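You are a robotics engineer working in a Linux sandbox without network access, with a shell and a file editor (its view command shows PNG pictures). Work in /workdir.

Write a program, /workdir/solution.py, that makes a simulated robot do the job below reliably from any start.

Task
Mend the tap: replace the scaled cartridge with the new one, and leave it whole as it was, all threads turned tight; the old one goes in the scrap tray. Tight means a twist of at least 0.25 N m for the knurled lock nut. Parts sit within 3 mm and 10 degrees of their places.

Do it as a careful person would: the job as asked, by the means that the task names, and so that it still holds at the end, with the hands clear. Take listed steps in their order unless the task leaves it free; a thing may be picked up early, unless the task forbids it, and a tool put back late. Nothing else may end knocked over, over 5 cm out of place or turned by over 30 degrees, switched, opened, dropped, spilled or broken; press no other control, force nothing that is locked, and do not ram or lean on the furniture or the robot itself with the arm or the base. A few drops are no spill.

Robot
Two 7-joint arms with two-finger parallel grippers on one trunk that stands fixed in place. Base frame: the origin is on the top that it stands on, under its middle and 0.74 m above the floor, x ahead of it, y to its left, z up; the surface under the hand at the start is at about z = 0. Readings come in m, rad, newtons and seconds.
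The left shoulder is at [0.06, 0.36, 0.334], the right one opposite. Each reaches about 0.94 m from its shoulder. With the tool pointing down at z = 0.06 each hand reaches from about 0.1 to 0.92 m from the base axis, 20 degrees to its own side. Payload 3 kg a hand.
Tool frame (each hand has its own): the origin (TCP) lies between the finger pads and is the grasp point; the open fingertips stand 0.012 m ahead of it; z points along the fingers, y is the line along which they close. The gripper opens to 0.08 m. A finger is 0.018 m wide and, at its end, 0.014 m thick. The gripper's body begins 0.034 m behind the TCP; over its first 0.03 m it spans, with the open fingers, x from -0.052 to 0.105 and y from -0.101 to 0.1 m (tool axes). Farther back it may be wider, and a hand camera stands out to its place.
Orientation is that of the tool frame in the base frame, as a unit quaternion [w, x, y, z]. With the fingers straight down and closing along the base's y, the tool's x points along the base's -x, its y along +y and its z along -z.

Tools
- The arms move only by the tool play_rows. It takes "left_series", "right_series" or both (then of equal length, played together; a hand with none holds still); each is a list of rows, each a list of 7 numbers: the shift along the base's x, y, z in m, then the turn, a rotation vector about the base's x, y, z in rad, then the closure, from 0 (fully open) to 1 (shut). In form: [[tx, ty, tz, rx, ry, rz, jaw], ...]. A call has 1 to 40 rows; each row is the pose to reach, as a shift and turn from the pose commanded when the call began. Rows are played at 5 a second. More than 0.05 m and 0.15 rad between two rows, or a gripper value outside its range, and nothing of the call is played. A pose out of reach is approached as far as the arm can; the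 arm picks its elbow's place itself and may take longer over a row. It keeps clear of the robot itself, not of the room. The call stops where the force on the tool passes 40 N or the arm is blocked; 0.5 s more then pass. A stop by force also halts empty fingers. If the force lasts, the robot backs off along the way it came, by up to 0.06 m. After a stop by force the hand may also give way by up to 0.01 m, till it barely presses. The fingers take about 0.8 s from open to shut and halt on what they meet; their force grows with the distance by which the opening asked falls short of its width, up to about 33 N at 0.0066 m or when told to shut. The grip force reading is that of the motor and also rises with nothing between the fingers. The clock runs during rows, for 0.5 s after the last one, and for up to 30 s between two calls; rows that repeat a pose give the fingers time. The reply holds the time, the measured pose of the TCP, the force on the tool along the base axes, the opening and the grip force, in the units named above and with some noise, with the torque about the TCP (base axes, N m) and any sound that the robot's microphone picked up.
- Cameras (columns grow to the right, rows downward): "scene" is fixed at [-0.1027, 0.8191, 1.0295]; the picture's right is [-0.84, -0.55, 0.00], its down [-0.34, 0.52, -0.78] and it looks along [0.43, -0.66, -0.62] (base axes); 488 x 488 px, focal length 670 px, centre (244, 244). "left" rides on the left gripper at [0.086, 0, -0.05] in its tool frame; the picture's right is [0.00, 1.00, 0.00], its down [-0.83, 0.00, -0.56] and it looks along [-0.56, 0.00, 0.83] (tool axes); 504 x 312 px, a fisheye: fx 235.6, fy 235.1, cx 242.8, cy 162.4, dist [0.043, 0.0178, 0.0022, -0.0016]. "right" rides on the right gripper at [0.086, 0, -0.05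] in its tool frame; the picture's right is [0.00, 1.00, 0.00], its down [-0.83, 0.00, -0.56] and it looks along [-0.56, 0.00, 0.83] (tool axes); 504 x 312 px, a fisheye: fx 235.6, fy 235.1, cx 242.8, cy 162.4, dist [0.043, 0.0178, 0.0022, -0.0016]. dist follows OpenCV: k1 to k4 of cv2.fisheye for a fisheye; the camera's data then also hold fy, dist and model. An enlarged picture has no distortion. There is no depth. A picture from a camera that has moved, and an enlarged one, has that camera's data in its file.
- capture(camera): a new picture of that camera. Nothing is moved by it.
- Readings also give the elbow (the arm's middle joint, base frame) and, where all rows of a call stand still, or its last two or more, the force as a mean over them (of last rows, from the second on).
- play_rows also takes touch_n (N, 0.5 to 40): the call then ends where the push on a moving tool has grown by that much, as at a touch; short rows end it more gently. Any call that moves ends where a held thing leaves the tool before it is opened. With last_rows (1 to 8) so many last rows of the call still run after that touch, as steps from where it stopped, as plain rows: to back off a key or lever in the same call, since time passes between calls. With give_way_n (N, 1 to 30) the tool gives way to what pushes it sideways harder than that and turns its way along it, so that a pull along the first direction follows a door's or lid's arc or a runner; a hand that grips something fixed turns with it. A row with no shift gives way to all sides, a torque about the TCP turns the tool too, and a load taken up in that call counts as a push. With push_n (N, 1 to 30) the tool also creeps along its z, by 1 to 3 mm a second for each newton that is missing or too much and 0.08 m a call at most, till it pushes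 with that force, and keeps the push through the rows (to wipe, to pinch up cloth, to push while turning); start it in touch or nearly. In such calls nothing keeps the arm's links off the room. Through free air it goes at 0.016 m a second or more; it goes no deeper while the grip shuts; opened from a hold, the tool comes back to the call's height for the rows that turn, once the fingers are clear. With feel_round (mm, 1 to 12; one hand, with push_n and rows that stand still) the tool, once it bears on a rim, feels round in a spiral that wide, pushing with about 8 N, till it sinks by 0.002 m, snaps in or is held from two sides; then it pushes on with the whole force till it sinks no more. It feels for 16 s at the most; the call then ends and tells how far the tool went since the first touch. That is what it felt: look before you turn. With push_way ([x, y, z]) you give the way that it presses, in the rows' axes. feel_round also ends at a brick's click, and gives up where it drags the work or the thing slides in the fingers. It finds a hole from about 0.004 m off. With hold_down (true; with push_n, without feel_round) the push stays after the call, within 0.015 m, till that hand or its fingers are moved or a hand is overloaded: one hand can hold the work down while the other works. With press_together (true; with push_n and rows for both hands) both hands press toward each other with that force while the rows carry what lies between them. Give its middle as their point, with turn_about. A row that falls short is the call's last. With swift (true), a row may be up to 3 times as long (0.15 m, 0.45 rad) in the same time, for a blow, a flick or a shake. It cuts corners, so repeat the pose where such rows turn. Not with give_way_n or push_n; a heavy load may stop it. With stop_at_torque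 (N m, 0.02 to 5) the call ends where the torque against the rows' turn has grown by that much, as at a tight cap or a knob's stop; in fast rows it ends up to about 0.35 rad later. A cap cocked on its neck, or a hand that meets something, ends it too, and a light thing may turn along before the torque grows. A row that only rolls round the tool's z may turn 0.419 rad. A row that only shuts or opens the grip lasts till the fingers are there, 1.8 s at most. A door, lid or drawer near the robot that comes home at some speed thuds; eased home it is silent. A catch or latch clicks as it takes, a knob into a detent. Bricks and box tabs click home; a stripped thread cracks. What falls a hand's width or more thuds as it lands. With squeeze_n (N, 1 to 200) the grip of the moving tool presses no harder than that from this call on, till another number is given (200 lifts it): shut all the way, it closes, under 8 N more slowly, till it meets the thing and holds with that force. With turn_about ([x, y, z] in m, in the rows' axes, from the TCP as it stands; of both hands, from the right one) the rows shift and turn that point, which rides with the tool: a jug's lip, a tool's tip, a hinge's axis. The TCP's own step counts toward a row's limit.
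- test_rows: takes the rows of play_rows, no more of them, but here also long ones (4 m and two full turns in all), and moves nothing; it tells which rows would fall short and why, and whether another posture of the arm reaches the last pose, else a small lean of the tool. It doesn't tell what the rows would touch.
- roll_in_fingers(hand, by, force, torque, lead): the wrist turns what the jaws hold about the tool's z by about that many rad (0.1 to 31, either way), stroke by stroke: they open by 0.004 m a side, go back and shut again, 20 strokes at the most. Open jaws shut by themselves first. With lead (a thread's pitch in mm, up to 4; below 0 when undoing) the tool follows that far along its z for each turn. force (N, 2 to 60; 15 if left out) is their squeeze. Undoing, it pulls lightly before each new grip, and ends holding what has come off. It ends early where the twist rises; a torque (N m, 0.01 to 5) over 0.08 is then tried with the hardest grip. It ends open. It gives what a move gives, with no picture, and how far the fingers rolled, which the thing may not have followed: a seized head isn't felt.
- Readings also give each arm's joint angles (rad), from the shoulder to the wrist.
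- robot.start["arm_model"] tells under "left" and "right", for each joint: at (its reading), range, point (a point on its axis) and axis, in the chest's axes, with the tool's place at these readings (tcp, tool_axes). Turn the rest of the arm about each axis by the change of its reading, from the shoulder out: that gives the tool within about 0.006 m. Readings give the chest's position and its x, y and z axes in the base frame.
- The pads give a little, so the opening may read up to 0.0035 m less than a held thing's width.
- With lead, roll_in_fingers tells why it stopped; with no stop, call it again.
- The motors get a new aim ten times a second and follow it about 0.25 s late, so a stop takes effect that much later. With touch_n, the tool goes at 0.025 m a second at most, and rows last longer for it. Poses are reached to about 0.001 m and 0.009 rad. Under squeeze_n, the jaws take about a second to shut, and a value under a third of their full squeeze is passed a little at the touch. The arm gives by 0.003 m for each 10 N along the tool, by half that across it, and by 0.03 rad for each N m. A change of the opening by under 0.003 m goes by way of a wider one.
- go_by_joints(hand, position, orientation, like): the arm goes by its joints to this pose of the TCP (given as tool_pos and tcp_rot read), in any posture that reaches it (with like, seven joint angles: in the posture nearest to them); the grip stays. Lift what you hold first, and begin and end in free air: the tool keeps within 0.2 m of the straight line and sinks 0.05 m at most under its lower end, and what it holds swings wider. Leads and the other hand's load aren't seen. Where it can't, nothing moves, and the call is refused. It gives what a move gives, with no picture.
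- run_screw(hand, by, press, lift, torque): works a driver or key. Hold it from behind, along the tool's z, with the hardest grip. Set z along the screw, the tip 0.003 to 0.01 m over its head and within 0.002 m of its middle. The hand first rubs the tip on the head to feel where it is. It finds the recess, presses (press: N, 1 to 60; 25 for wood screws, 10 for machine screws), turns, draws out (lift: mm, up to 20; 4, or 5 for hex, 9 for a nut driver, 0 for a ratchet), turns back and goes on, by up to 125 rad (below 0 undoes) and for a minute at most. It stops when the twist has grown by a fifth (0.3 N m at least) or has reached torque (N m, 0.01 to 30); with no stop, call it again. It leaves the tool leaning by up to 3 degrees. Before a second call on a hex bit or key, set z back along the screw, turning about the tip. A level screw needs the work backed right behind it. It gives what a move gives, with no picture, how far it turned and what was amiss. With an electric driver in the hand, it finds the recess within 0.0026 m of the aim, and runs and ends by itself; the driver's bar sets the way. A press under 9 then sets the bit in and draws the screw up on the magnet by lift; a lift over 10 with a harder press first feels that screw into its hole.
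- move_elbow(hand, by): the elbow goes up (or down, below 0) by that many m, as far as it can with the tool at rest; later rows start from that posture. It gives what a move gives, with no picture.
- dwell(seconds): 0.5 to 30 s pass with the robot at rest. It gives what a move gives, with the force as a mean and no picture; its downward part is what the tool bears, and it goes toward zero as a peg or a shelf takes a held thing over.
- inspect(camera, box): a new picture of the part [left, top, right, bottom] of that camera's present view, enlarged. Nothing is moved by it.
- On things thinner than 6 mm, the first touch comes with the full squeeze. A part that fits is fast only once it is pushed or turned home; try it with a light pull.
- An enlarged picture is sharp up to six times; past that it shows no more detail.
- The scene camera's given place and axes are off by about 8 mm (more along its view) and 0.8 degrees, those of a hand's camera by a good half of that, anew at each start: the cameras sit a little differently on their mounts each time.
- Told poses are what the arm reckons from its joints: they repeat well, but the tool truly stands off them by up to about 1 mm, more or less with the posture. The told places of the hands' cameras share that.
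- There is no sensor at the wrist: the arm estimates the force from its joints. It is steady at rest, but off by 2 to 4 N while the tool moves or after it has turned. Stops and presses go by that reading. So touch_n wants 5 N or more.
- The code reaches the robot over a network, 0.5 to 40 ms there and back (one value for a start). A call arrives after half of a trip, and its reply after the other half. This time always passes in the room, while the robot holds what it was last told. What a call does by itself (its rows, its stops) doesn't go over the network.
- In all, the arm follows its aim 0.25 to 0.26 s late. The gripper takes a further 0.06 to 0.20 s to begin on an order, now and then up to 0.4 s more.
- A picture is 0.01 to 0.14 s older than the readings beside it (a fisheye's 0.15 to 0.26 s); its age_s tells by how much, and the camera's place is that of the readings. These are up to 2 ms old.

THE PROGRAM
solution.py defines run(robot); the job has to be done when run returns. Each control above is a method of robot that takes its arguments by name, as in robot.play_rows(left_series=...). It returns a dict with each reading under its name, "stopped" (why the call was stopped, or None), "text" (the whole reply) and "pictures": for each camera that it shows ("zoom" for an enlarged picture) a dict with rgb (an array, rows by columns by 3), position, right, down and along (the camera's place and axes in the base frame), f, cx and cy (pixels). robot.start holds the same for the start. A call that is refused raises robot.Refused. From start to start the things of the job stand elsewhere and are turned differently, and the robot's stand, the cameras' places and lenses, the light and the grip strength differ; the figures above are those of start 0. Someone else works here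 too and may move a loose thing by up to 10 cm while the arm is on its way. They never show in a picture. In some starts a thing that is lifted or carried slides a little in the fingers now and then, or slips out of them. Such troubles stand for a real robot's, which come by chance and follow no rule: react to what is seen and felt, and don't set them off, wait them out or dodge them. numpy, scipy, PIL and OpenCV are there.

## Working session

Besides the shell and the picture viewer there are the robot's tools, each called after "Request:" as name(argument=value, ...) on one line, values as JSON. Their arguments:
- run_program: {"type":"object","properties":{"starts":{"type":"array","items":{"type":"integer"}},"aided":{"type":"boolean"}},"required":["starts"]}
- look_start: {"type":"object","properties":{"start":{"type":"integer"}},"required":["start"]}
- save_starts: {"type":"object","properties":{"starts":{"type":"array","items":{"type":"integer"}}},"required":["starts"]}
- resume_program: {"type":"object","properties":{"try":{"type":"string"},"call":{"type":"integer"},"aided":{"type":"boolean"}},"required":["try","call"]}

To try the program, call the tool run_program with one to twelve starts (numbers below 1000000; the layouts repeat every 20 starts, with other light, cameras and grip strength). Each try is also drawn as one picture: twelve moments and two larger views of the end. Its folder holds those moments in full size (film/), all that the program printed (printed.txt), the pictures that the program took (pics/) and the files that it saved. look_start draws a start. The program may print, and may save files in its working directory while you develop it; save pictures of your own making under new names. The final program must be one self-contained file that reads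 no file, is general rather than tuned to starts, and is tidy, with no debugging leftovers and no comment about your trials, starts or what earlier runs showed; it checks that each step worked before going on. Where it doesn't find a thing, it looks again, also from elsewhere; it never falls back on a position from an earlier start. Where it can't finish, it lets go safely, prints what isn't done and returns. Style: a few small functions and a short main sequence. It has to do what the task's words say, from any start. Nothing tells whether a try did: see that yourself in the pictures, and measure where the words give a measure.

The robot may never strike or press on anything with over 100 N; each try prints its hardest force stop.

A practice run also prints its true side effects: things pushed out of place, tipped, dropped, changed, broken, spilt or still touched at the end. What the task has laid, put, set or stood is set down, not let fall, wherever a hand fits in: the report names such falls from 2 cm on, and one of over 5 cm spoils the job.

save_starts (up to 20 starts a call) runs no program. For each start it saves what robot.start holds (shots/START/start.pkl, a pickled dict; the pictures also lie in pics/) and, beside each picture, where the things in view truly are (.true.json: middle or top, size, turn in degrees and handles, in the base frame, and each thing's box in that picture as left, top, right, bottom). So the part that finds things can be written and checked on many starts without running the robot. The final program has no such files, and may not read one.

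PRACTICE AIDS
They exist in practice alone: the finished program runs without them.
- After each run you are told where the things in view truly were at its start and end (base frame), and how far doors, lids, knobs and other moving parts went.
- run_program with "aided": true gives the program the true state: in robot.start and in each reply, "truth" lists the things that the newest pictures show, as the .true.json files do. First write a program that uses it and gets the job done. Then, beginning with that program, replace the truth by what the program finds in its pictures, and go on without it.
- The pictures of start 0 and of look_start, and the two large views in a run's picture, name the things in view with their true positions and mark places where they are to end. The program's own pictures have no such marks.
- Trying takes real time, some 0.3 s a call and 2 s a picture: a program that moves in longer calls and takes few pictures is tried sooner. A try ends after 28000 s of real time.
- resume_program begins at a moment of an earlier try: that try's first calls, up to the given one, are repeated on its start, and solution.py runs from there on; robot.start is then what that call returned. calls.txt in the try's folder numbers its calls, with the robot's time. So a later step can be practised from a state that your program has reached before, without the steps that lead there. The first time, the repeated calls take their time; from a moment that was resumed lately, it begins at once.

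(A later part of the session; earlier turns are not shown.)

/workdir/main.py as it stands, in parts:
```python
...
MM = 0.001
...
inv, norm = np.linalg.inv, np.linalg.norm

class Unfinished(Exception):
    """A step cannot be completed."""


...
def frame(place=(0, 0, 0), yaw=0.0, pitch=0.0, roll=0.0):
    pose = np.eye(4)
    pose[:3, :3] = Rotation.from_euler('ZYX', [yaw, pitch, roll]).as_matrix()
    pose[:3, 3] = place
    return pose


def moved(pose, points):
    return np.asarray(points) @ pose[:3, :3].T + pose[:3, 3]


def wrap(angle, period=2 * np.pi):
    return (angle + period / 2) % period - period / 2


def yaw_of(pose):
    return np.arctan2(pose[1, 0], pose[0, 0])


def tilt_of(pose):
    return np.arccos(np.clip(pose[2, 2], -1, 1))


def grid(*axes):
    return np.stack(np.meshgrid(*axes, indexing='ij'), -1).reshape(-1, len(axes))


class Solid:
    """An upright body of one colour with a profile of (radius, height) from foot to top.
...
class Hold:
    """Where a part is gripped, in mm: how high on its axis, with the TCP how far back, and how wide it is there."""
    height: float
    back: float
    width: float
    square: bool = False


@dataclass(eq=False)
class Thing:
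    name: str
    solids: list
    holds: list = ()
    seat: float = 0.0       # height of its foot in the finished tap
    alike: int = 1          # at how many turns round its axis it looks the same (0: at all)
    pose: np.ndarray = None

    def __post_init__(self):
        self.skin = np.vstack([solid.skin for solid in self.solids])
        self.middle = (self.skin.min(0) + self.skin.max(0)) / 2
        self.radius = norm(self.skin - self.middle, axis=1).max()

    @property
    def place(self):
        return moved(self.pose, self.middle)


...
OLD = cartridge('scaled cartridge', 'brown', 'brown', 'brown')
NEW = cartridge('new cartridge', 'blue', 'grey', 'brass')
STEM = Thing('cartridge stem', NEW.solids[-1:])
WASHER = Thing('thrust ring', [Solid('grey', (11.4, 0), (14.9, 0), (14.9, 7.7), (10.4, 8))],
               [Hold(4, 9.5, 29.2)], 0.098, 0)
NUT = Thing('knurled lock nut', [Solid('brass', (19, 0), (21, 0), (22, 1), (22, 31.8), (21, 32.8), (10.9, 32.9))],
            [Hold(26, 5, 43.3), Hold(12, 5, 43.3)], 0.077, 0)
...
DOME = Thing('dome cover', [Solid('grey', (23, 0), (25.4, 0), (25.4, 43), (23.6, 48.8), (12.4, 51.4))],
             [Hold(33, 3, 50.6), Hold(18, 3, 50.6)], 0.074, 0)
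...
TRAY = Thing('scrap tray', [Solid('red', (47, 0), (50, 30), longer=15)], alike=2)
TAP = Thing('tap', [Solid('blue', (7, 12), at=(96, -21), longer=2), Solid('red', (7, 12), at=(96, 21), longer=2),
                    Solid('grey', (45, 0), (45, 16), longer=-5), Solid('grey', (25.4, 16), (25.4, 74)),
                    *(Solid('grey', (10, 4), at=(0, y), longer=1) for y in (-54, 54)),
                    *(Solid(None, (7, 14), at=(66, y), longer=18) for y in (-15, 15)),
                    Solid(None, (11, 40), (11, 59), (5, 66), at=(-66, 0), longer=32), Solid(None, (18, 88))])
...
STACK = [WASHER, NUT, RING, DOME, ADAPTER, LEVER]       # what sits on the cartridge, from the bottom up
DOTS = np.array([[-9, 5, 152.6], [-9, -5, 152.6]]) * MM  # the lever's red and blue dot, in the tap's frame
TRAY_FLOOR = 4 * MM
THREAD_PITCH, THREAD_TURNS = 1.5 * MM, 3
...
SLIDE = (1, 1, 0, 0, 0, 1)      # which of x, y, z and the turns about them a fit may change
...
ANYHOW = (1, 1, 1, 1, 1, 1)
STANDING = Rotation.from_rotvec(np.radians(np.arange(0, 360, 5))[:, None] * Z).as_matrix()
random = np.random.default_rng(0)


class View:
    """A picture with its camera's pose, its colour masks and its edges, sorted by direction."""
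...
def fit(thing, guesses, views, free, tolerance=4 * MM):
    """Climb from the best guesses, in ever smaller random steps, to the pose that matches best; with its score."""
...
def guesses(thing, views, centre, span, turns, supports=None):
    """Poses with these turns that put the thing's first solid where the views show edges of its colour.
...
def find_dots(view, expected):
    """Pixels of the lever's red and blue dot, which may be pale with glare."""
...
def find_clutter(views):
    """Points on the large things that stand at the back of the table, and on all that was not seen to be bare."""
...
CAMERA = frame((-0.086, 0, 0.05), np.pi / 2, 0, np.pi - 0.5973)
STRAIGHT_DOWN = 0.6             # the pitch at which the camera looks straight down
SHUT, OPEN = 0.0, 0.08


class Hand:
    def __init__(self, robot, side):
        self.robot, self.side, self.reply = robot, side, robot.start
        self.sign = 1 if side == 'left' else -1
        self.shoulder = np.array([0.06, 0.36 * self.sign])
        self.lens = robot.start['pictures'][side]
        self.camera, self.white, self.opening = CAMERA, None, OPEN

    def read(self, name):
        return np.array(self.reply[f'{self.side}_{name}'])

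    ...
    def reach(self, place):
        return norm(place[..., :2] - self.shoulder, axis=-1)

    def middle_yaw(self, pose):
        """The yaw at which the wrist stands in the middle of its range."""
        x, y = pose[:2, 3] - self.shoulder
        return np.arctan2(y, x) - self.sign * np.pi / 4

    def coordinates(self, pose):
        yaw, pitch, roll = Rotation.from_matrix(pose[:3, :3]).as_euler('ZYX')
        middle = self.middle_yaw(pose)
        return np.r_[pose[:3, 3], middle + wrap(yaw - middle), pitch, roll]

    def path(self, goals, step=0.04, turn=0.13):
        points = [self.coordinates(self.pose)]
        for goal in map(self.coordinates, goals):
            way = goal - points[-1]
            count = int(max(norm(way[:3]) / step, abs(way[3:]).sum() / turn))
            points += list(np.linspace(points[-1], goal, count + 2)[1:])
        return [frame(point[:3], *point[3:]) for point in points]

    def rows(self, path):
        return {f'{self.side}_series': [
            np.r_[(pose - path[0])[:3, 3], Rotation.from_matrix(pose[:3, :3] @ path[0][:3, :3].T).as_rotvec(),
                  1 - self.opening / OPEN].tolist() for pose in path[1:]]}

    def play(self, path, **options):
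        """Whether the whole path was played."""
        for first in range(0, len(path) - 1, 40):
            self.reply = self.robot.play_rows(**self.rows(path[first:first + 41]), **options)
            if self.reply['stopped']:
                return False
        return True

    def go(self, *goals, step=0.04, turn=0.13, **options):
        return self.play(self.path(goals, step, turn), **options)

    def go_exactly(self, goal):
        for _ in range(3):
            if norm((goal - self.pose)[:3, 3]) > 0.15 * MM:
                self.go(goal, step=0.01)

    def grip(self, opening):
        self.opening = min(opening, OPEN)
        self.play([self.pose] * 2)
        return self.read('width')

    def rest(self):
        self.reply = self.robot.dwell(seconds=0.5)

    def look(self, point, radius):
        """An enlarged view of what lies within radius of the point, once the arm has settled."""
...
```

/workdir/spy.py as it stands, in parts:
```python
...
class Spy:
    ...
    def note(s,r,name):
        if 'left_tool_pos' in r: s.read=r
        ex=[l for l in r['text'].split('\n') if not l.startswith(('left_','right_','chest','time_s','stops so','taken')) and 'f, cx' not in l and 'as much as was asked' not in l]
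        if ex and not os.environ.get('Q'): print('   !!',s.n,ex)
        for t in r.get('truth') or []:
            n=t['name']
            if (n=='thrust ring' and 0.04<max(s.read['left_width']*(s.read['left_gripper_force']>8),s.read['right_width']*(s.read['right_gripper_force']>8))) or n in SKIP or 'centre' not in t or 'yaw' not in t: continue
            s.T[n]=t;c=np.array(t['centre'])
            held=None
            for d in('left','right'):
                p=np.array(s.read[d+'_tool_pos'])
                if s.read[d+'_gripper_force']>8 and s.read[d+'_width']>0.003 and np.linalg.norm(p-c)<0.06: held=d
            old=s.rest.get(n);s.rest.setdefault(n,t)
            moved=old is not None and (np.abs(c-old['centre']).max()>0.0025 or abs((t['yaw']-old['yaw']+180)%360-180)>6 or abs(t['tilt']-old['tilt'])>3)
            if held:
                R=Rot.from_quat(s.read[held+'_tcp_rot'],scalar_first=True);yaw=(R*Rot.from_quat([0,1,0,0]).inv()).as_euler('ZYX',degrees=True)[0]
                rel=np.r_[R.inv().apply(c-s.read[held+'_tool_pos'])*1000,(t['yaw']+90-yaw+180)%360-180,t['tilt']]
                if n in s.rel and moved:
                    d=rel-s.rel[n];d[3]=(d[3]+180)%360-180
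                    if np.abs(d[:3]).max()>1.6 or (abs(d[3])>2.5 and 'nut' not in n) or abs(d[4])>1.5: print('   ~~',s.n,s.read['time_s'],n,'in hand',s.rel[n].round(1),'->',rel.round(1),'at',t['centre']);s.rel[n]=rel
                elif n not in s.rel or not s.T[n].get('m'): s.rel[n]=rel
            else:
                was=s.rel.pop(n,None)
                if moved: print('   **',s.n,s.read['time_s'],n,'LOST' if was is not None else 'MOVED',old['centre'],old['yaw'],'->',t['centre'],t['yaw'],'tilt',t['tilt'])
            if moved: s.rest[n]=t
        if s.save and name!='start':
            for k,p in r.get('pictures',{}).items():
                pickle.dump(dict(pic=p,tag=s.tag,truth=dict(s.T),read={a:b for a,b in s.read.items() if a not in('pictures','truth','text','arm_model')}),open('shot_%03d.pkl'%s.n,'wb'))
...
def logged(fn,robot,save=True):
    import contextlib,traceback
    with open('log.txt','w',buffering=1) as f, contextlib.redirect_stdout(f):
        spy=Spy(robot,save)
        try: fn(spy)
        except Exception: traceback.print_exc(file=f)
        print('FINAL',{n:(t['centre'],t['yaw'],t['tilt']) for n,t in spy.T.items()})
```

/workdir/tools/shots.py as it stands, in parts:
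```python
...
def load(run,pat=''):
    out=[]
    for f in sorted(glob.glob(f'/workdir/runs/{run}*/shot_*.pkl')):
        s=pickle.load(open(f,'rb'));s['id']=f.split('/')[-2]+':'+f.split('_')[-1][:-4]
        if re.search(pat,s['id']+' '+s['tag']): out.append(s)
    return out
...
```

```bash
cd /workdir
python - <<'E'
s=open('src/a_model.py').read()
s=s.replace('''class Unfinished(Exception):
    """A step cannot be completed."""''','''class Failed(Exception):
    """A step did not work."""''')
s=s.replace('''def wrap(''','''def raised(pose, height):
    return frame(height * Z) @ pose


def wrap(''')
s=s.replace('''    pose: np.ndarray = None
''','''    pose: np.ndarray = None
    seen: bool = False      # whether it was seen at that pose
''')
s=s.replace('''        self.middle = (self.skin.min(0) + self.skin.max(0)) / 2
''','''        self.box = np.array([self.skin.min(0), self.skin.max(0)])
        self.middle = self.box.mean(0)
''')
s=s.replace("STEM = Thing('cartridge stem', NEW.solids[-1:])\n","")
i=s.index("ROBOT = ");j=s.index("STACK = ")
s=s[:i]+'''ROOM = Thing('robot and clutter',
             [Solid(None, (52, 0), (52, 60), at=(15, 0)), Solid(None, (27, 85), (27, 107), longer=46),
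              *(Solid(None, (18, z), (18, z + 150)) for z in (107, 257, 407)),
              *(Solid(None, (100, 0), (100, 400), at=(50, y)) for y in (-360, 360))], pose=frame())
'''+s[j:]
s=s.replace("DOTS = ","THINGS = [ROOM, TAP, TRAY, OLD, NEW, *STACK]\nDOTS = ")
open('src/a_model.py','w').write(s)
s=open('src/c_hand.py').read()
s=s.replace('''SHUT, OPEN = 0.0, 0.08
''','''SHUT, OPEN = 0.0, 0.08
BODY = MM * np.array([[(-22, -101, 34), (22, 101, 105)], [(-106, -15, 48), (-22, 15, 90)],
                      [(22, -18, 47), (52, 18, 82)], [(-44, -44, 105), (44, 44, 260)]])
FINGER = MM * np.array([[(-9, 0, -12), (9, 16, 10)], [(-11, 0, 10), (11, 28, 34)]])
''')
s=s.replace('''CAMERA, None, OPEN
''','''CAMERA, None, OPEN
        self.load = self.grasp = None   # the part that it holds, and its own pose in that part's frame
''')
open('src/c_hand.py','w').write(s)
E
cat > src/d_plan.py <<'E'


# ---------------------------------------------------------------------------------- planning

def obstacles(ignored=None):
    return np.vstack([moved(thing.pose, thing.skin) for thing in THINGS if thing is not ignored])


def hand_boxes(opening):
    finger = FINGER + opening / 2 * Y
    return np.vstack([BODY, finger, finger * (1, -1, 1)])


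def gap(boxes, points):
    """How far the nearest point is from the boxes, each given by two opposite corners."""
    points = points[norm(points, axis=1) < 0.25, None]
    return (abs(points - boxes.mean(1)) - np.ptp(boxes, axis=1) / 2).max(2).min(initial=1)


def headroom(boxes, pose):
    """How high above the table the boxes are at this pose."""
    return (moved(pose, boxes.mean(1))[:, 2] - np.ptp(boxes, axis=1) @ abs(pose[2, :3]) / 2).min()


def is_clear(hand, pose, points):
    """Whether the hand and its load keep well off the table and these points."""
    bodies = [(hand_boxes(hand.opening), pose)]
    if hand.load:
        bodies.append((hand.load.box[None], pose @ inv(hand.grasp)))
    return all(min(gap(boxes, moved(inv(at), points)), headroom(boxes, at)) > 12 * MM for boxes, at in bodies)


def travel(hand, goal):
    """Go up, across and down to the goal, no higher than the things on the way demand."""
    points, ends = obstacles(hand.load), (hand.pose, goal)
    for height in max(pose[2, 3] for pose in ends) + np.arange(0, 0.25, 0.02):
        corners = [raised(pose, height - pose[2, 3]) for pose in ends]
        if all(is_clear(hand, pose, points) for pose in hand.path(corners, 0.02, 0.2)):
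            break
    if not hand.go(*corners, goal, step=0.025 if hand.load else 0.04):
        raise Failed(hand.reply['stopped'])


def grasps(part):
    """The ways to hold the part as it lies, each as a cost, a hold and the hand's pose in the part's frame."""
    for rank, hold in enumerate(part.holds):
        level = 0 if hold.square or tilt_of(part.pose) < 0.2 else yaw_of(part.pose.T)
        for spin, lean in np.radians(grid(np.arange(0, 360, 90 if hold.square else 15), np.arange(-120, 121, 10))):
            grasp = frame(hold.height * MM * Z, level + spin, lean) @ frame(hold.back * MM * Z)
            fingers = hand_boxes(hold.opening)
            if tilt_of(part.pose @ grasp) < 1.1 and gap(fingers, moved(inv(grasp), part.skin)) > 3 * MM:
                yield rank + abs(lean) + 0.1 * abs(np.sin(spin)) * bool(part.alike), hold, grasp


def plan(hand, part, targets, ways):
    """The least awkward way to hold the part, and target to take it to, that leaves the hand room at both ends."""
    def strain(pose):
        return tilt_of(pose) ** 2 + 0.03 * abs(yaw_of(pose)) + (wrap(yaw_of(pose) - hand.middle_yaw(pose)) / 2.9) ** 20

    options = [(cost + strain(part.pose @ grasp) + strain(target @ grasp) + 0.01 * rank, hold, grasp, target)
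               for cost, hold, grasp in ways for rank, target in enumerate(targets) if tilt_of(target @ grasp) < 1.3]
    points, best, least = obstacles(part), None, np.inf
    for cost, hold, grasp, target in sorted(options, key=lambda option: option[0]):
        boxes, ends = hand_boxes(hold.opening), [part.pose @ grasp, target @ grasp]
        if cost < least and min(headroom(boxes, pose) for pose in ends) > 1 * MM:
            room = min(gap(boxes, moved(inv(pose), points)) for pose in ends)
            cost += max(0, 8 * MM - room) / (30 * MM)
            way = [raised(ends[0], 0.1), ends[0], raised(ends[0], 0.1), raised(ends[1], 0.1), ends[1]]
            if cost < least and room > 0 and hand.can_reach(way):
                best, least = (hold, grasp, target), cost
    return best


def turned(pose, count=12):
    """The pose as it is, and then turned farther and farther round the upright through its origin."""
    turns = sorted(wrap(np.arange(count) * 2 * np.pi / count), key=abs)
    return [frame(pose[:3, 3], turn) @ frame(-pose[:3, 3]) @ pose for turn in turns]


def distance_across(points, places):
    return cKDTree(points[:, :2]).query(places[..., :2])[0]


def parking_places(hand, part):
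    """Poses at the free spot of the table that is nearest to the tap and easy to reach."""
    spots = grid(np.arange(0.14, 0.55, 0.02), np.arange(-0.4, 0.4, 0.02), [0])
    room = distance_across(obstacles(part), spots) - norm(part.skin[:, :2], axis=1).max()
    lacks = 0.05 - room, 0.13 - distance_across(ROOM.skin, spots), abs(hand.reach(spots) - 0.54) - 0.14
    cost = 10 * np.maximum(lacks, 0).sum(0) + norm(spots - TAP.pose[:3, 3], axis=1)
    return turned(frame(spots[cost.argmin()], yaw_of(part.pose)))


def tray_places():
    spots = moved(TRAY.pose, grid(np.arange(-30, 31, 5) * MM, np.arange(-20, 21, 5) * MM, [TRAY_FLOOR]))
    merit = distance_across(obstacles(OLD), spots) - 0.1 * norm(spots - TRAY.place, axis=1)
    return turned(frame(spots[merit.argmax()]))


def seat_of(part):
    return raised(TAP.pose, part.seat)


def is_on_tap(part):
    return norm((part.pose - TAP.pose)[:2, 3]) < 0.02 and part.place[2] > 0.07
E
cat > src/e_find.py <<'E'


# ----------------------------------------------------------------------------------- finding

HIGH = 0.42         # a height at which the hands clear everything on the table
SURE = 0.2          # the least score of a match that is believed


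def withdraw(hand):
    hand.go(raised(hand.pose, HIGH - hand.pose[2, 3]), frame((0.33, 0.62 * hand.sign, HIGH)))


def set_tap(pose):
    TAP.pose = pose
    for part in (OLD, *STACK):
        part.pose, part.seen = seat_of(part), True


def survey(hands):
    """Find the tap, the tray, the new cartridge and the clutter roughly, from high up."""
    views, found = [], {TAP: [], TRAY: [], NEW: []}
    for x in (0.42, 0.34, 0.5):
        for hand in hands:
            for y in (0.26, 0.05):
                hand.go(frame((x, y * hand.sign, HIGH), 0, STRAIGHT_DOWN))
                view = hand.look(moved(hand.pose @ CAMERA, 0.41 * Z), 0.33)
                views.append(view)
                for thing, fits in found.items():
                    fits.append(fit(thing, guesses(thing, [view], view.pose[:3, 3], 0.35, STANDING), [view], SLIDE, 8 * MM))
            withdraw(hand)
        best = {thing: max(fits, key=lambda result: result[1]) for thing, fits in found.items()}
        if min(score for _, score in best.values()) > SURE:
            ROOM.skin = np.vstack([ROOM.skin, find_clutter(views)])
            TRAY.pose, NEW.pose = best[TRAY][0], best[NEW][0]
            return set_tap(best[TAP][0])
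    raise Failed('the tap, the tray and the new cartridge were not all found')


def calibrate(hand):
    """Sight the lever's two dots from many sides to learn the tap's exact pose and how the camera sits on the hand."""
    def misses(unknown):
        camera, dots = CAMERA @ frame(unknown[4:7], *unknown[7:]), moved(frame(unknown[:3], unknown[3]), DOTS)
        seen = np.array([moved(inv(pose @ camera), dots) for pose in poses])
        return np.r_[np.ravel(seen[..., :2] - seen[..., 2:] * rays), 0.3 * unknown[2], 0.03 * unknown[4:7], 0.01 * unknown[7:]] / MM

    poses, rays, start = [], [], np.r_[TAP.pose[:3, 3], yaw_of(TAP.pose), np.zeros(6)]
    for x, y, z, turn, pitch in [(0, 0, 0.3, 0, 0), (0, 0, 0.2, 2, 0), (0, 0, 0.2, 1, 0), (0, 0.05, 0.19, 0, 0),
                                 (0, -0.05, 0.19, 0, 0), (0.05, 0, 0.19, 0, 0), (0, 0, 0.19, 0, 0.4), (0, 0, 0.2, 0, 0),
                                 (0, 0, 0.17, 0, 0)]:
        hand.go(frame(TAP.pose[:3, 3] + (x, y, z), -hand.sign * turn * np.pi / 2, pitch))
        dots = moved(TAP.pose, DOTS)
        view = hand.look(dots.mean(0), 0.03 if poses else 0.05)
        poses.append(hand.pose)
        rays.append((find_dots(view, dots) - view.centre) / view.f)
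        solved = least_squares(misses, start, x_scale=MM, loss='soft_l1', f_scale=0.2)
        set_tap(frame((*solved.x[:2], 0), solved.x[3]))
    print('CAL', solved.x.round(4), norm(solved.fun[:36].reshape(-1, 4), axis=1).round(2))  #dbg
    if np.median(abs(solved.fun)) > 0.3:
        raise Failed('the dots on the lever were not seen clearly')
    hand.camera = CAMERA @ frame(solved.x[4:7], *solved.x[7:])


def hover(hand, eye):
    """Bring the camera, looking straight down, to this place or to the first clear one above it."""
    hand.opening, points = OPEN, obstacles()
    goal = frame(eye, 0, STRAIGHT_DOWN) @ frame(-CAMERA[:3, 3])
    goals = (raised(goal, height) for height in np.arange(0, HIGH - goal[2, 3], 0.02))
    goal = next((pose for pose in goals if is_clear(hand, raised(pose, -0.03), points) and hand.can_reach([pose])),
                raised(goal, HIGH - goal[2, 3]))
    travel(hand, goal)


def confirm(hand, thing):
    """Look whether the thing is about where it should be; correct its pose and return by how much."""
    view = hand.look(thing.place, thing.radius + 0.015)
    pose, score = fit(thing, thing.pose, [view], SLIDE)
    thing.seen, shift = score > SURE, norm((pose - thing.pose)[:3, 3])
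    DBG('confirm', thing, pose, score, [view])  #dbg
    if thing.seen:
        thing.pose = pose
    return shift


def examine(hand, thing, place):
    """Look at this place from three sides and find the thing near it, however it lies."""
    views = []
    for aside in ((0.09, 0), (0, 0.09), (0, -0.09)):
        hover(hand, np.maximum(place + (*aside, 0.2), (0.1, -1, 0)))
        views.append(hand.look(place, thing.radius + 0.045))
    pose, score = pose_in(views, thing, place)
    DBG('examine', thing, pose, score, views, place)  #dbg
    if score > SURE:
        thing.pose, thing.seen = pose, True


def pose_in(views, thing, place):
    seated = turned(seat_of(thing), 24) if thing.seat else []
    pose, score = fit(thing, [*guesses(thing, views, place, 0.05, STANDING)[:3000], *seated], views, SLIDE)
    if thing.alike:
        pose, score = fit(thing, turned(pose, 72), views, SLIDE, 1 * MM)
    if thing is TRAY:
        return pose, score
    other = fit(thing, [pose, *guesses(thing, views, place, 0.05, TUMBLED, obstacles(thing))], views, ANYHOW)
    return other if other[1] > 1.3 * score else (pose, score)


def search(hand, thing):
    """Find a thing that is not where it was: first close to there, then at the likeliest places on the table."""
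    last = thing.place
    examine(hand, thing, last * (1, 1, 0.8))
    for eye in ((*last[:2], 0.5), (0.3, last[1] + 0.2, 0.5), (0.3, last[1] - 0.2, 0.5), (0.45, 0, 0.5)):
        if thing.seen:
            return
        hover(hand, np.maximum(eye, (0.25, -1, 0)))
        view = hand.look(np.multiply(eye, (1, 1, 0)), 0.2)
        pose, score = fit(thing, guesses(thing, [view], eye, 0.2, STANDING), [view], SLIDE, 6 * MM)
        DBG('wide', thing, pose, score, [view])  #dbg
        examine(hand, thing, moved(pose, thing.middle))
    if not thing.seen:
        raise Failed(f'the {thing.name} was not found')


def check_table(hand):
    """See that every loose thing is still in its place, and find those that are not."""
    loose = [thing for thing in THINGS[2:] if thing.seen and not is_on_tap(thing)]
    if loose:
        hover(hand, (0.3, np.mean([thing.place[1] for thing in loose]), 0.42))
    for thing in loose:
        confirm(hand, thing)
    for thing in THINGS[2:]:
        if not thing.seen:
            search(hand, thing)
E
cat > src/f_job.py <<'E'


# ---------------------------------------------------------------------------------- handling

SLOW = 1.5 * MM     # a row's length where parts meet


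def height_above(part, pose):
    """By how much the part has to rise from this pose to be over all that stands in or by it."""
    points, skin = obstacles(part), moved(pose, part.skin)
    return points[distance_across(skin, points) < 12 * MM, 2].max(initial=skin[:, 2].min()) - skin[:, 2].min()


def approach(hand, part, grasp):
    """Bring the open fingers round the part, once it's seen to lie still."""
    for _ in range(3):
        travel(hand, raised(part.pose @ grasp, 0.05))
        shift = confirm(hand, part)
        if shift < 2 * MM or not part.seen:
            break
    if shift > 2 * MM or not part.seen:
        raise Failed('it is not where it was')
    hand.go_exactly(raised(part.pose @ grasp, 0.04))
    if not hand.go(part.pose @ grasp, step=2 * SLOW, touch_n=8):
        raise Failed('the hand met something on the way down')
    hand.go_exactly(part.pose @ grasp)


def pick(hand, part, hold, grasp):
    hand.opening = hold.opening
    approach(hand, part, grasp)
    part.seen, grasp = False, inv(part.pose) @ hand.pose
    if abs(hand.grip(SHUT) - hold.width * MM) > 2 * MM:
        raise Failed(f'the fingers closed to {hand.read("width") / MM:.1f} mm')
    grasp = frame(-grasp[:3, 1] * (grasp[:3, 1] @ (grasp[:3, 3] - hold.height * MM * Z))) @ grasp
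    points, skin, way = obstacles(part), moved(part.pose, part.skin), [raised(hand.pose, 3 * MM)]
    over = points[(distance_across(skin, points) < 5 * MM) & (points[:, 2] > part.place[2])]
    if len(over) and not is_on_tap(part):
        away = (part.place - over.mean(0)) * (1, 1, 0)
        way.append(frame(0.012 * away / norm(away)) @ way[0])
    hand.load, hand.grasp = part, grasp
    if not hand.go(*way, raised(way[-1], height_above(part, part.pose) + 0.01), step=2 * SLOW):
        raise Failed(hand.reply['stopped'])


def check_grip(hand):
    """See how the part now sits in the fingers."""
    part = hand.load
    part.pose = hand.pose @ inv(hand.grasp)
    view = hand.look(part.place, part.radius + 0.015)
    pose, score = fit(part, part.pose, [view], ANYHOW)
    DBG('in hand', part, pose, score, [view])  #dbg
    if hand.read('width') < 3 * MM:
        raise Failed('it is no longer in the fingers')


def put(hand, target, opening):
    """Lower the held part to the target till it bears there, and let go."""
    part, entry = hand.load, height_above(hand.load, target) + 8 * MM
    force = 6 if target[2, 3] < 0.05 else 25 if part is DOME else 10
    travel(hand, raised(target @ hand.grasp, entry + 0.01))
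    check_grip(hand)
    goal = target @ hand.grasp
    hand.go_exactly(raised(goal, entry))
    for _ in range(3):
        hand.go(raised(goal, -8 * MM), step=SLOW, touch_n=force)
        print('   put', part.name, ((hand.pose - goal)[:3, 3] / MM).round(1), hand.read('wrist_force'))  #dbg
        if hand.read('width') < 3 * MM:
            raise Failed('it is no longer in the fingers')
        if (hand.pose - goal)[2, 3] < 4 * MM:
            hand.grip(opening)
            hand.load, part.pose = None, target
            return
        if force > 6:
            hand.play([hand.pose] * 6, push_n=10, feel_round=3, push_way=[0, 0, -1])
    raise Failed('it did not go all the way down')


def step_back(hand, part):
    """Lift the open hand off the part and see that it stays."""
    hand.go(raised(hand.pose, 0.05), step=0.01)
    if confirm(hand, part) > 2 * MM and is_on_tap(part) or not part.seen:
        raise Failed('it did not stay where it was put')


def carry(hand, part, targets):
    chosen = plan(hand, part, targets, grasps(part))
    if not chosen:
        raise Failed('there is no way to grip it')
    hold, grasp, target = chosen
    print('PLAN', part.name, hold, hand.coordinates(part.pose @ grasp).round(3), hand.coordinates(target @ grasp).round(3))  #dbg
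    pick(hand, part, hold, grasp)
    put(hand, target, hold.opening)
    step_back(hand, part)


def grip_nut(hand, turn):
    """Take hold of the nut with the wrist this far from the middle of its range."""
    hold = NUT.holds[0]
    hand.grip(hold.opening + 4 * MM)
    hand.go_exactly(frame(moved(seat_of(NUT), (hold.height + hold.back + 1) * MM * Z), hand.middle_yaw(TAP.pose) + turn))
    if abs(hand.grip(SHUT) - hold.width * MM) > 2 * MM:
        raise Failed('the fingers did not close on the nut')


def turn_nut(hand, turn):
    """Turn the held nut (anticlockwise undoes), following its thread."""
    place = (*TAP.pose[:2, 3], hand.pose[2, 3] + THREAD_PITCH * turn / (2 * np.pi))
    return hand.go(frame(place, yaw_of(hand.pose) + turn))


def moment(hand):
    readings = []
    for _ in range(6):
        hand.rest()
        readings.append(hand.read('moment')[2])
    print('   moment', np.round(readings, 2), np.mean(readings).round(2), hand.read('gripper_force'), TRUE(NUT))  #dbg
    return np.mean(readings)


def unscrew(hand):
    hand.opening = OPEN
    approach(hand, NUT, frame(0.032 * Z))
    for _ in range(int((THREAD_TURNS + 1.2) * np.pi / SWING)):
        grip_nut(hand, -SWING)
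        turn_nut(hand, 2 * SWING)
    hand.grip(OPEN)
    NUT.pose = raised(seat_of(NUT), THREAD_TURNS * THREAD_PITCH)
    step_back(hand, NUT)


def tighten(hand):
    hand.opening = OPEN
    approach(hand, NUT, frame(0.028 * Z))
    for _ in range(3):
        grip_nut(hand, SWING)
        turn_nut(hand, -2 * SWING)
    grip_nut(hand, SWING)
    for turn in (2, .5, .5, .5, .5, .5):
        turn_nut(hand, -turn)
        held = moment(hand)
        hand.grip(0.06)
        print('   twist', round(held - moment(hand), 2))
        hand.grip(SHUT)
    hand.grip(OPEN)
    NUT.pose = seat_of(NUT)
    step_back(hand, NUT)


def let_go(hand):
    """Get the hand free and clear: set down what it still holds."""
    part = hand.load
    if part:
        part.pose = hand.pose @ inv(hand.grasp)
        hand.rest()
    if part and hand.read('width') > 3 * MM:
        hold = Hold(0, 0, hand.read('width') / MM)
        hand.go(raised(hand.pose, height_above(part, part.pose) + 0.01), step=2 * SLOW)
        part.pose = hand.pose @ inv(hand.grasp)
        chosen = plan(hand, part, parking_places(hand, part), [(0, hold, hand.grasp)])
        if not chosen:
            raise Failed('there is nowhere to set it down')
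        put(hand, chosen[2], hold.opening)
    elif hand.opening == SHUT and hand.read('width') > 3 * MM:
        hand.grip(hand.read('width') + 0.01)
    hand.load = None
    if hand.pose[2, 3] < 0.25:
        hand.go(raised(hand.pose, 0.07), step=0.01)


# --------------------------------------------------------------------------------------- job

def take_off(hand, part):
    if part is NUT and norm((NUT.pose - seat_of(NUT))[:3, 3]) < 3 * MM:
        unscrew(hand)
    if is_on_tap(part):
        carry(hand, part, parking_places(hand, part))


def scrap(hand, part):
    carry(hand, part, tray_places())


def put_on(hand, part):
    seat = raised(seat_of(part), THREAD_TURNS * THREAD_PITCH * (part is NUT))
    carry(hand, part, turned(seat, part.alike or 12))
    if part is NUT:
        tighten(hand)


def persist(hand, step, part):
    """Do the step; after a mishap, look how things lie and do it again."""
    for _ in range(6):
        try:
            print('STEP', step.__name__, part.name, hand.robot.n, hand.reply['time_s'])  #dbg
            let_go(hand)
            check_table(hand)
            return step(hand, part)
        except Failed as mishap:
            print(f'{part.name}: {mishap}')
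            part.seen = False
    raise Failed(f'gave up on the {part.name}')


def run(robot):
    hands = [Hand(robot, side) for side in ('left', 'right')]
    steps = [*((take_off, part) for part in STACK[::-1]), (scrap, OLD), *((put_on, part) for part in (NEW, *STACK))]
    try:
        for hand in hands:
            withdraw(hand)
        survey(hands)
        hand = min(hands, key=lambda arm: max(abs(arm.reach(thing.place) - 0.53) for thing in (TAP, TRAY, NEW)))
        calibrate(hand)
        while steps:
            persist(hand, *steps[0])
            del steps[0]
    except (Failed, robot.Refused) as reason:
        print(f'Stopped: {reason}. Not done:', ', '.join(f'{step.__name__} {part.name}' for step, part in steps))
    for hand in hands:
        withdraw(hand)
E
python - <<'E'
s=open('/workdir/src/a_model.py').read()
s=s.replace('''    square: bool = False

''','''    square: bool = False

    @property
    def opening(self):
        return (self.width + 14) * MM

''')
open('/workdir/src/a_model.py','w').write(s)
s=open('/workdir/src/b_vision.py').read()
s=s.replace("random = np.random.default_rng(0)\n","random = np.random.default_rng(0)\nTUMBLED = Rotation.random(3000, random).as_matrix()\n")
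open('/workdir/src/b_vision.py','w').write(s)
s=open('/workdir/src/c_hand.py').read()
s=s.replace('''    def path(self, goals, step=0.04, turn=0.13):
        points = [self.coordinates(self.pose)]
        for goal in map(self.coordinates, goals):
''','''    def path(self, poses, step, turn):
        points = [self.coordinates(poses[0])]
        for goal in map(self.coordinates, poses[1:]):
''')
s=s.replace('''        return self.play(self.path(goals, step, turn), **options)
''','''        return self.play(self.path([self.pose, *goals], step, turn), **options)

    def can_reach(self, goals):
        return 'short' not in self.robot.test_rows(**self.rows(self.path([self.pose, *goals], 0.5, 1.0)))['text']
''')
s=s.replace("SHUT, OPEN","SWING = 2.6                     # how far the wrist turns to either side of its middle\nSHUT, OPEN")
open('/workdir/src/c_hand.py','w').write(s)
E
cat > dbg.py <<'E'
"""dev harness: runs main.py with truth logging; saves every fit's views as fit_NNN.pkl"""
import sys,pickle,numpy as np,time,shutil,importlib.util,os
from spy import logged
def go(robot,fn=None):
    shutil.copy('/workdir/main.py','prog.py');sys.path.insert(0,os.getcwd());import prog as M
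    def job(spy):
        init=M.View.__init__
        def vinit(s,picture,pose,white,distance): init(s,picture,pose,white,distance);s.args=(picture,pose,white,distance)
        M.View.__init__=vinit
        def TRUE(t):
            q=spy.T.get(t.name);return q and (q['centre'],q['yaw']+90,q['tilt'])
        def DBG(tag,t,pose,score,views,place=None):
            q=spy.T.get(t.name);mid=M.moved(pose,t.middle);d=(pose-t.pose)[:3,3]*1000
            e='' if not q else 'err %s yaw %.0f tilt %d'%(((mid-q['centre'])*1000).round(1),np.degrees(M.wrap(M.yaw_of(pose)-np.radians(q['yaw']+90*(t is not M.TRAY)),2*np.pi/(t.alike or 1))),q['tilt'])
            print('  %d %s %s %.2f shift %s yaw %.1f tilt %.1f | %s'%(spy.n,tag,t.name,score,d.round(1),np.degrees(M.wrap(M.yaw_of(pose)-M.yaw_of(t.pose))),np.degrees(M.tilt_of(pose)),e))
            pickle.dump(dict(tag=tag,name=t.name,pose=pose,score=score,views=[v.args for v in views],place=place,truth=dict(spy.T),poses={x.name:x.pose for x in M.THINGS},room=M.ROOM.skin.astype('f4'),read={a:b for a,b in spy.read.items() if a not in('pictures','truth','text','arm_model')}),open('fit_%04d.pkl'%spy.n,'wb'))
        M.DBG,M.TRUE=DBG,TRUE
        (fn or (lambda M,r:M.run(r)))(M,spy)
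    logged(job,robot,False)
E
sed -i "s/ and 'f, cx' not in l/ and 'joints allow' not in l and 'every row is' not in l and 'f, cx' not in l/" spy.py
cat > solution.py <<'E'
import sys; sys.path.insert(0,'/workdir')
import dbg
def run(robot): dbg.go(robot)
E
cat src/*.py > main.py; python -c "import main"; df -h /workdir | tail -1
```

```text
/dev/vda        252G  2.5G   79G   4% /
```

Request:
run_program(starts=[0,1,9], aided=true)

```text
start 0: the program ran to its end; ended at 455 s after 293 calls; force stops 5, the hardest at 54 N; side effects: hk old cartridge is still touched; picture: runs/023_start0/film.png
truly, at the start (base frame, m): new cartridge middle [0.208, -0.03, 0.037], turned -42.0 degrees; tap lever middle [0.299, 0.05, 0.14], turned -90.0 degrees; dome cover middle [0.325, 0.05, 0.1], turned -90.0 degrees; scrap top [0.186, -0.169, 0.004], turned -23.0 degrees; leaflet middle [0.559, -0.004, 0.133], turned -92.0 degrees; tool box lid middle [0.614, 0.57, 0.167], turned to -0.0 degrees (shut 0.0, open 105.0)
truly, at the end (base frame, m): new cartridge middle [0.208, -0.03, 0.037], turned -42.0 degrees; thrust ring middle [0.326, 0.62, 0.388], turned -95.0 degrees; heat limit ring middle [0.26, -0.08, 0.005], turned -90.0 degrees; stem adapter middle [0.32, -0.08, 0.011], turned -90.0 degrees; tap lever middle [0.316, -0.26, 0.012], turned -90.0 degrees; knurled lock nut middle [0.326, 0.621, 0.379], turned -2.0 degrees; dome cover middle [0.34, -0.16, 0.026], turned -90.0 degrees; scaled cartridge middle [0.325, 0.62, 0.388], turned -90.0 degrees; scrap top [0.186, -0.169, 0.004], turned -23.0 degrees; tool box lid middle [0.614, 0.57, 0.167], turned to -0.0 degrees (shut 0.0, open 105.0)
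truly, parts that move: tool box lid turns from 0 (shut) to 105 (open) degrees: -0 at the start, -0 to -0 on the way, -0 at the end

start 1: the program ran to its end; ended at 1086 s after 788 calls; force stops 0; side effects: none; picture: runs/023_start1/film.png
truly, at the start (base frame, m): new cartridge middle [0.449, 0.026, 0.037], turned -134.0 degrees; tap lever middle [0.349, 0.15, 0.14], turned -90.0 degrees; dome cover middle [0.375, 0.15, 0.1], turned -90.0 degrees; scrap top [0.284, -0.076, 0.004], turned 127.0 degrees; leaflet middle [0.622, 0.068, 0.133], turned -96.0 degrees; tool box lid middle [0.664, 0.67, 0.167], turned to -0.0 degrees (shut 0.0, open 105.0); scrap tray middle [0.284, -0.076, 0.015], turned 127.0 degrees
truly, at the end (base frame, m): new cartridge middle [0.374, 0.15, 0.102], turned -91.0 degrees; tap lever middle [0.349, 0.15, 0.14], turned -90.0 degrees; dome cover middle [0.375, 0.15, 0.1], turned -90.0 degrees; scaled cartridge middle [0.284, -0.077, 0.041], turned -90.0 degrees; scrap top [0.284, -0.076, 0.004], turned 127.0 degrees; tool box lid middle [0.664, 0.67, 0.167], turned to -0.0 degrees (shut 0.0, open 105.0)
truly, parts that move: tool box lid turns from 0 (shut) to 105 (open) degrees: -0 at the start, -0 to -0 on the way, -0 at the end

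start 9: the program ran to its end; ended at 1115 s after 827 calls; force stops 0; side effects: none; picture: runs/023_start9/film.png
truly, at the start (base frame, m): new cartridge middle [0.364, 0.067, 0.037], turned 151.0 degrees; tap lever middle [0.349, 0.2, 0.14], turned -90.0 degrees; dome cover middle [0.375, 0.2, 0.1], turned -90.0 degrees; scrap top [0.365, -0.1, 0.004], turned -90.0 degrees; leaflet middle [0.641, 0.15, 0.133], turned -96.0 degrees; scrap tray middle [0.365, -0.1, 0.015], turned -90.0 degrees; tool box lid middle [0.664, 0.72, 0.167], turned to -0.0 degrees (shut 0.0, open 105.0)
truly, at the end (base frame, m): new cartridge middle [0.373, 0.2, 0.102], turned -86.0 degrees; tap lever middle [0.349, 0.2, 0.141], turned -89.0 degrees; dome cover middle [0.375, 0.2, 0.1], turned -160.0 degrees; scaled cartridge middle [0.364, -0.1, 0.041], turned -91.0 degrees; scrap top [0.365, -0.1, 0.004], turned -90.0 degrees; tool box lid middle [0.664, 0.72, 0.167], turned to -0.0 degrees (shut 0.0, open 105.0)
truly, parts that move: tool box lid turns from 0 (shut) to 105 (open) degrees: -0 at the start, -0 to -0 on the way, -0 at the end
```

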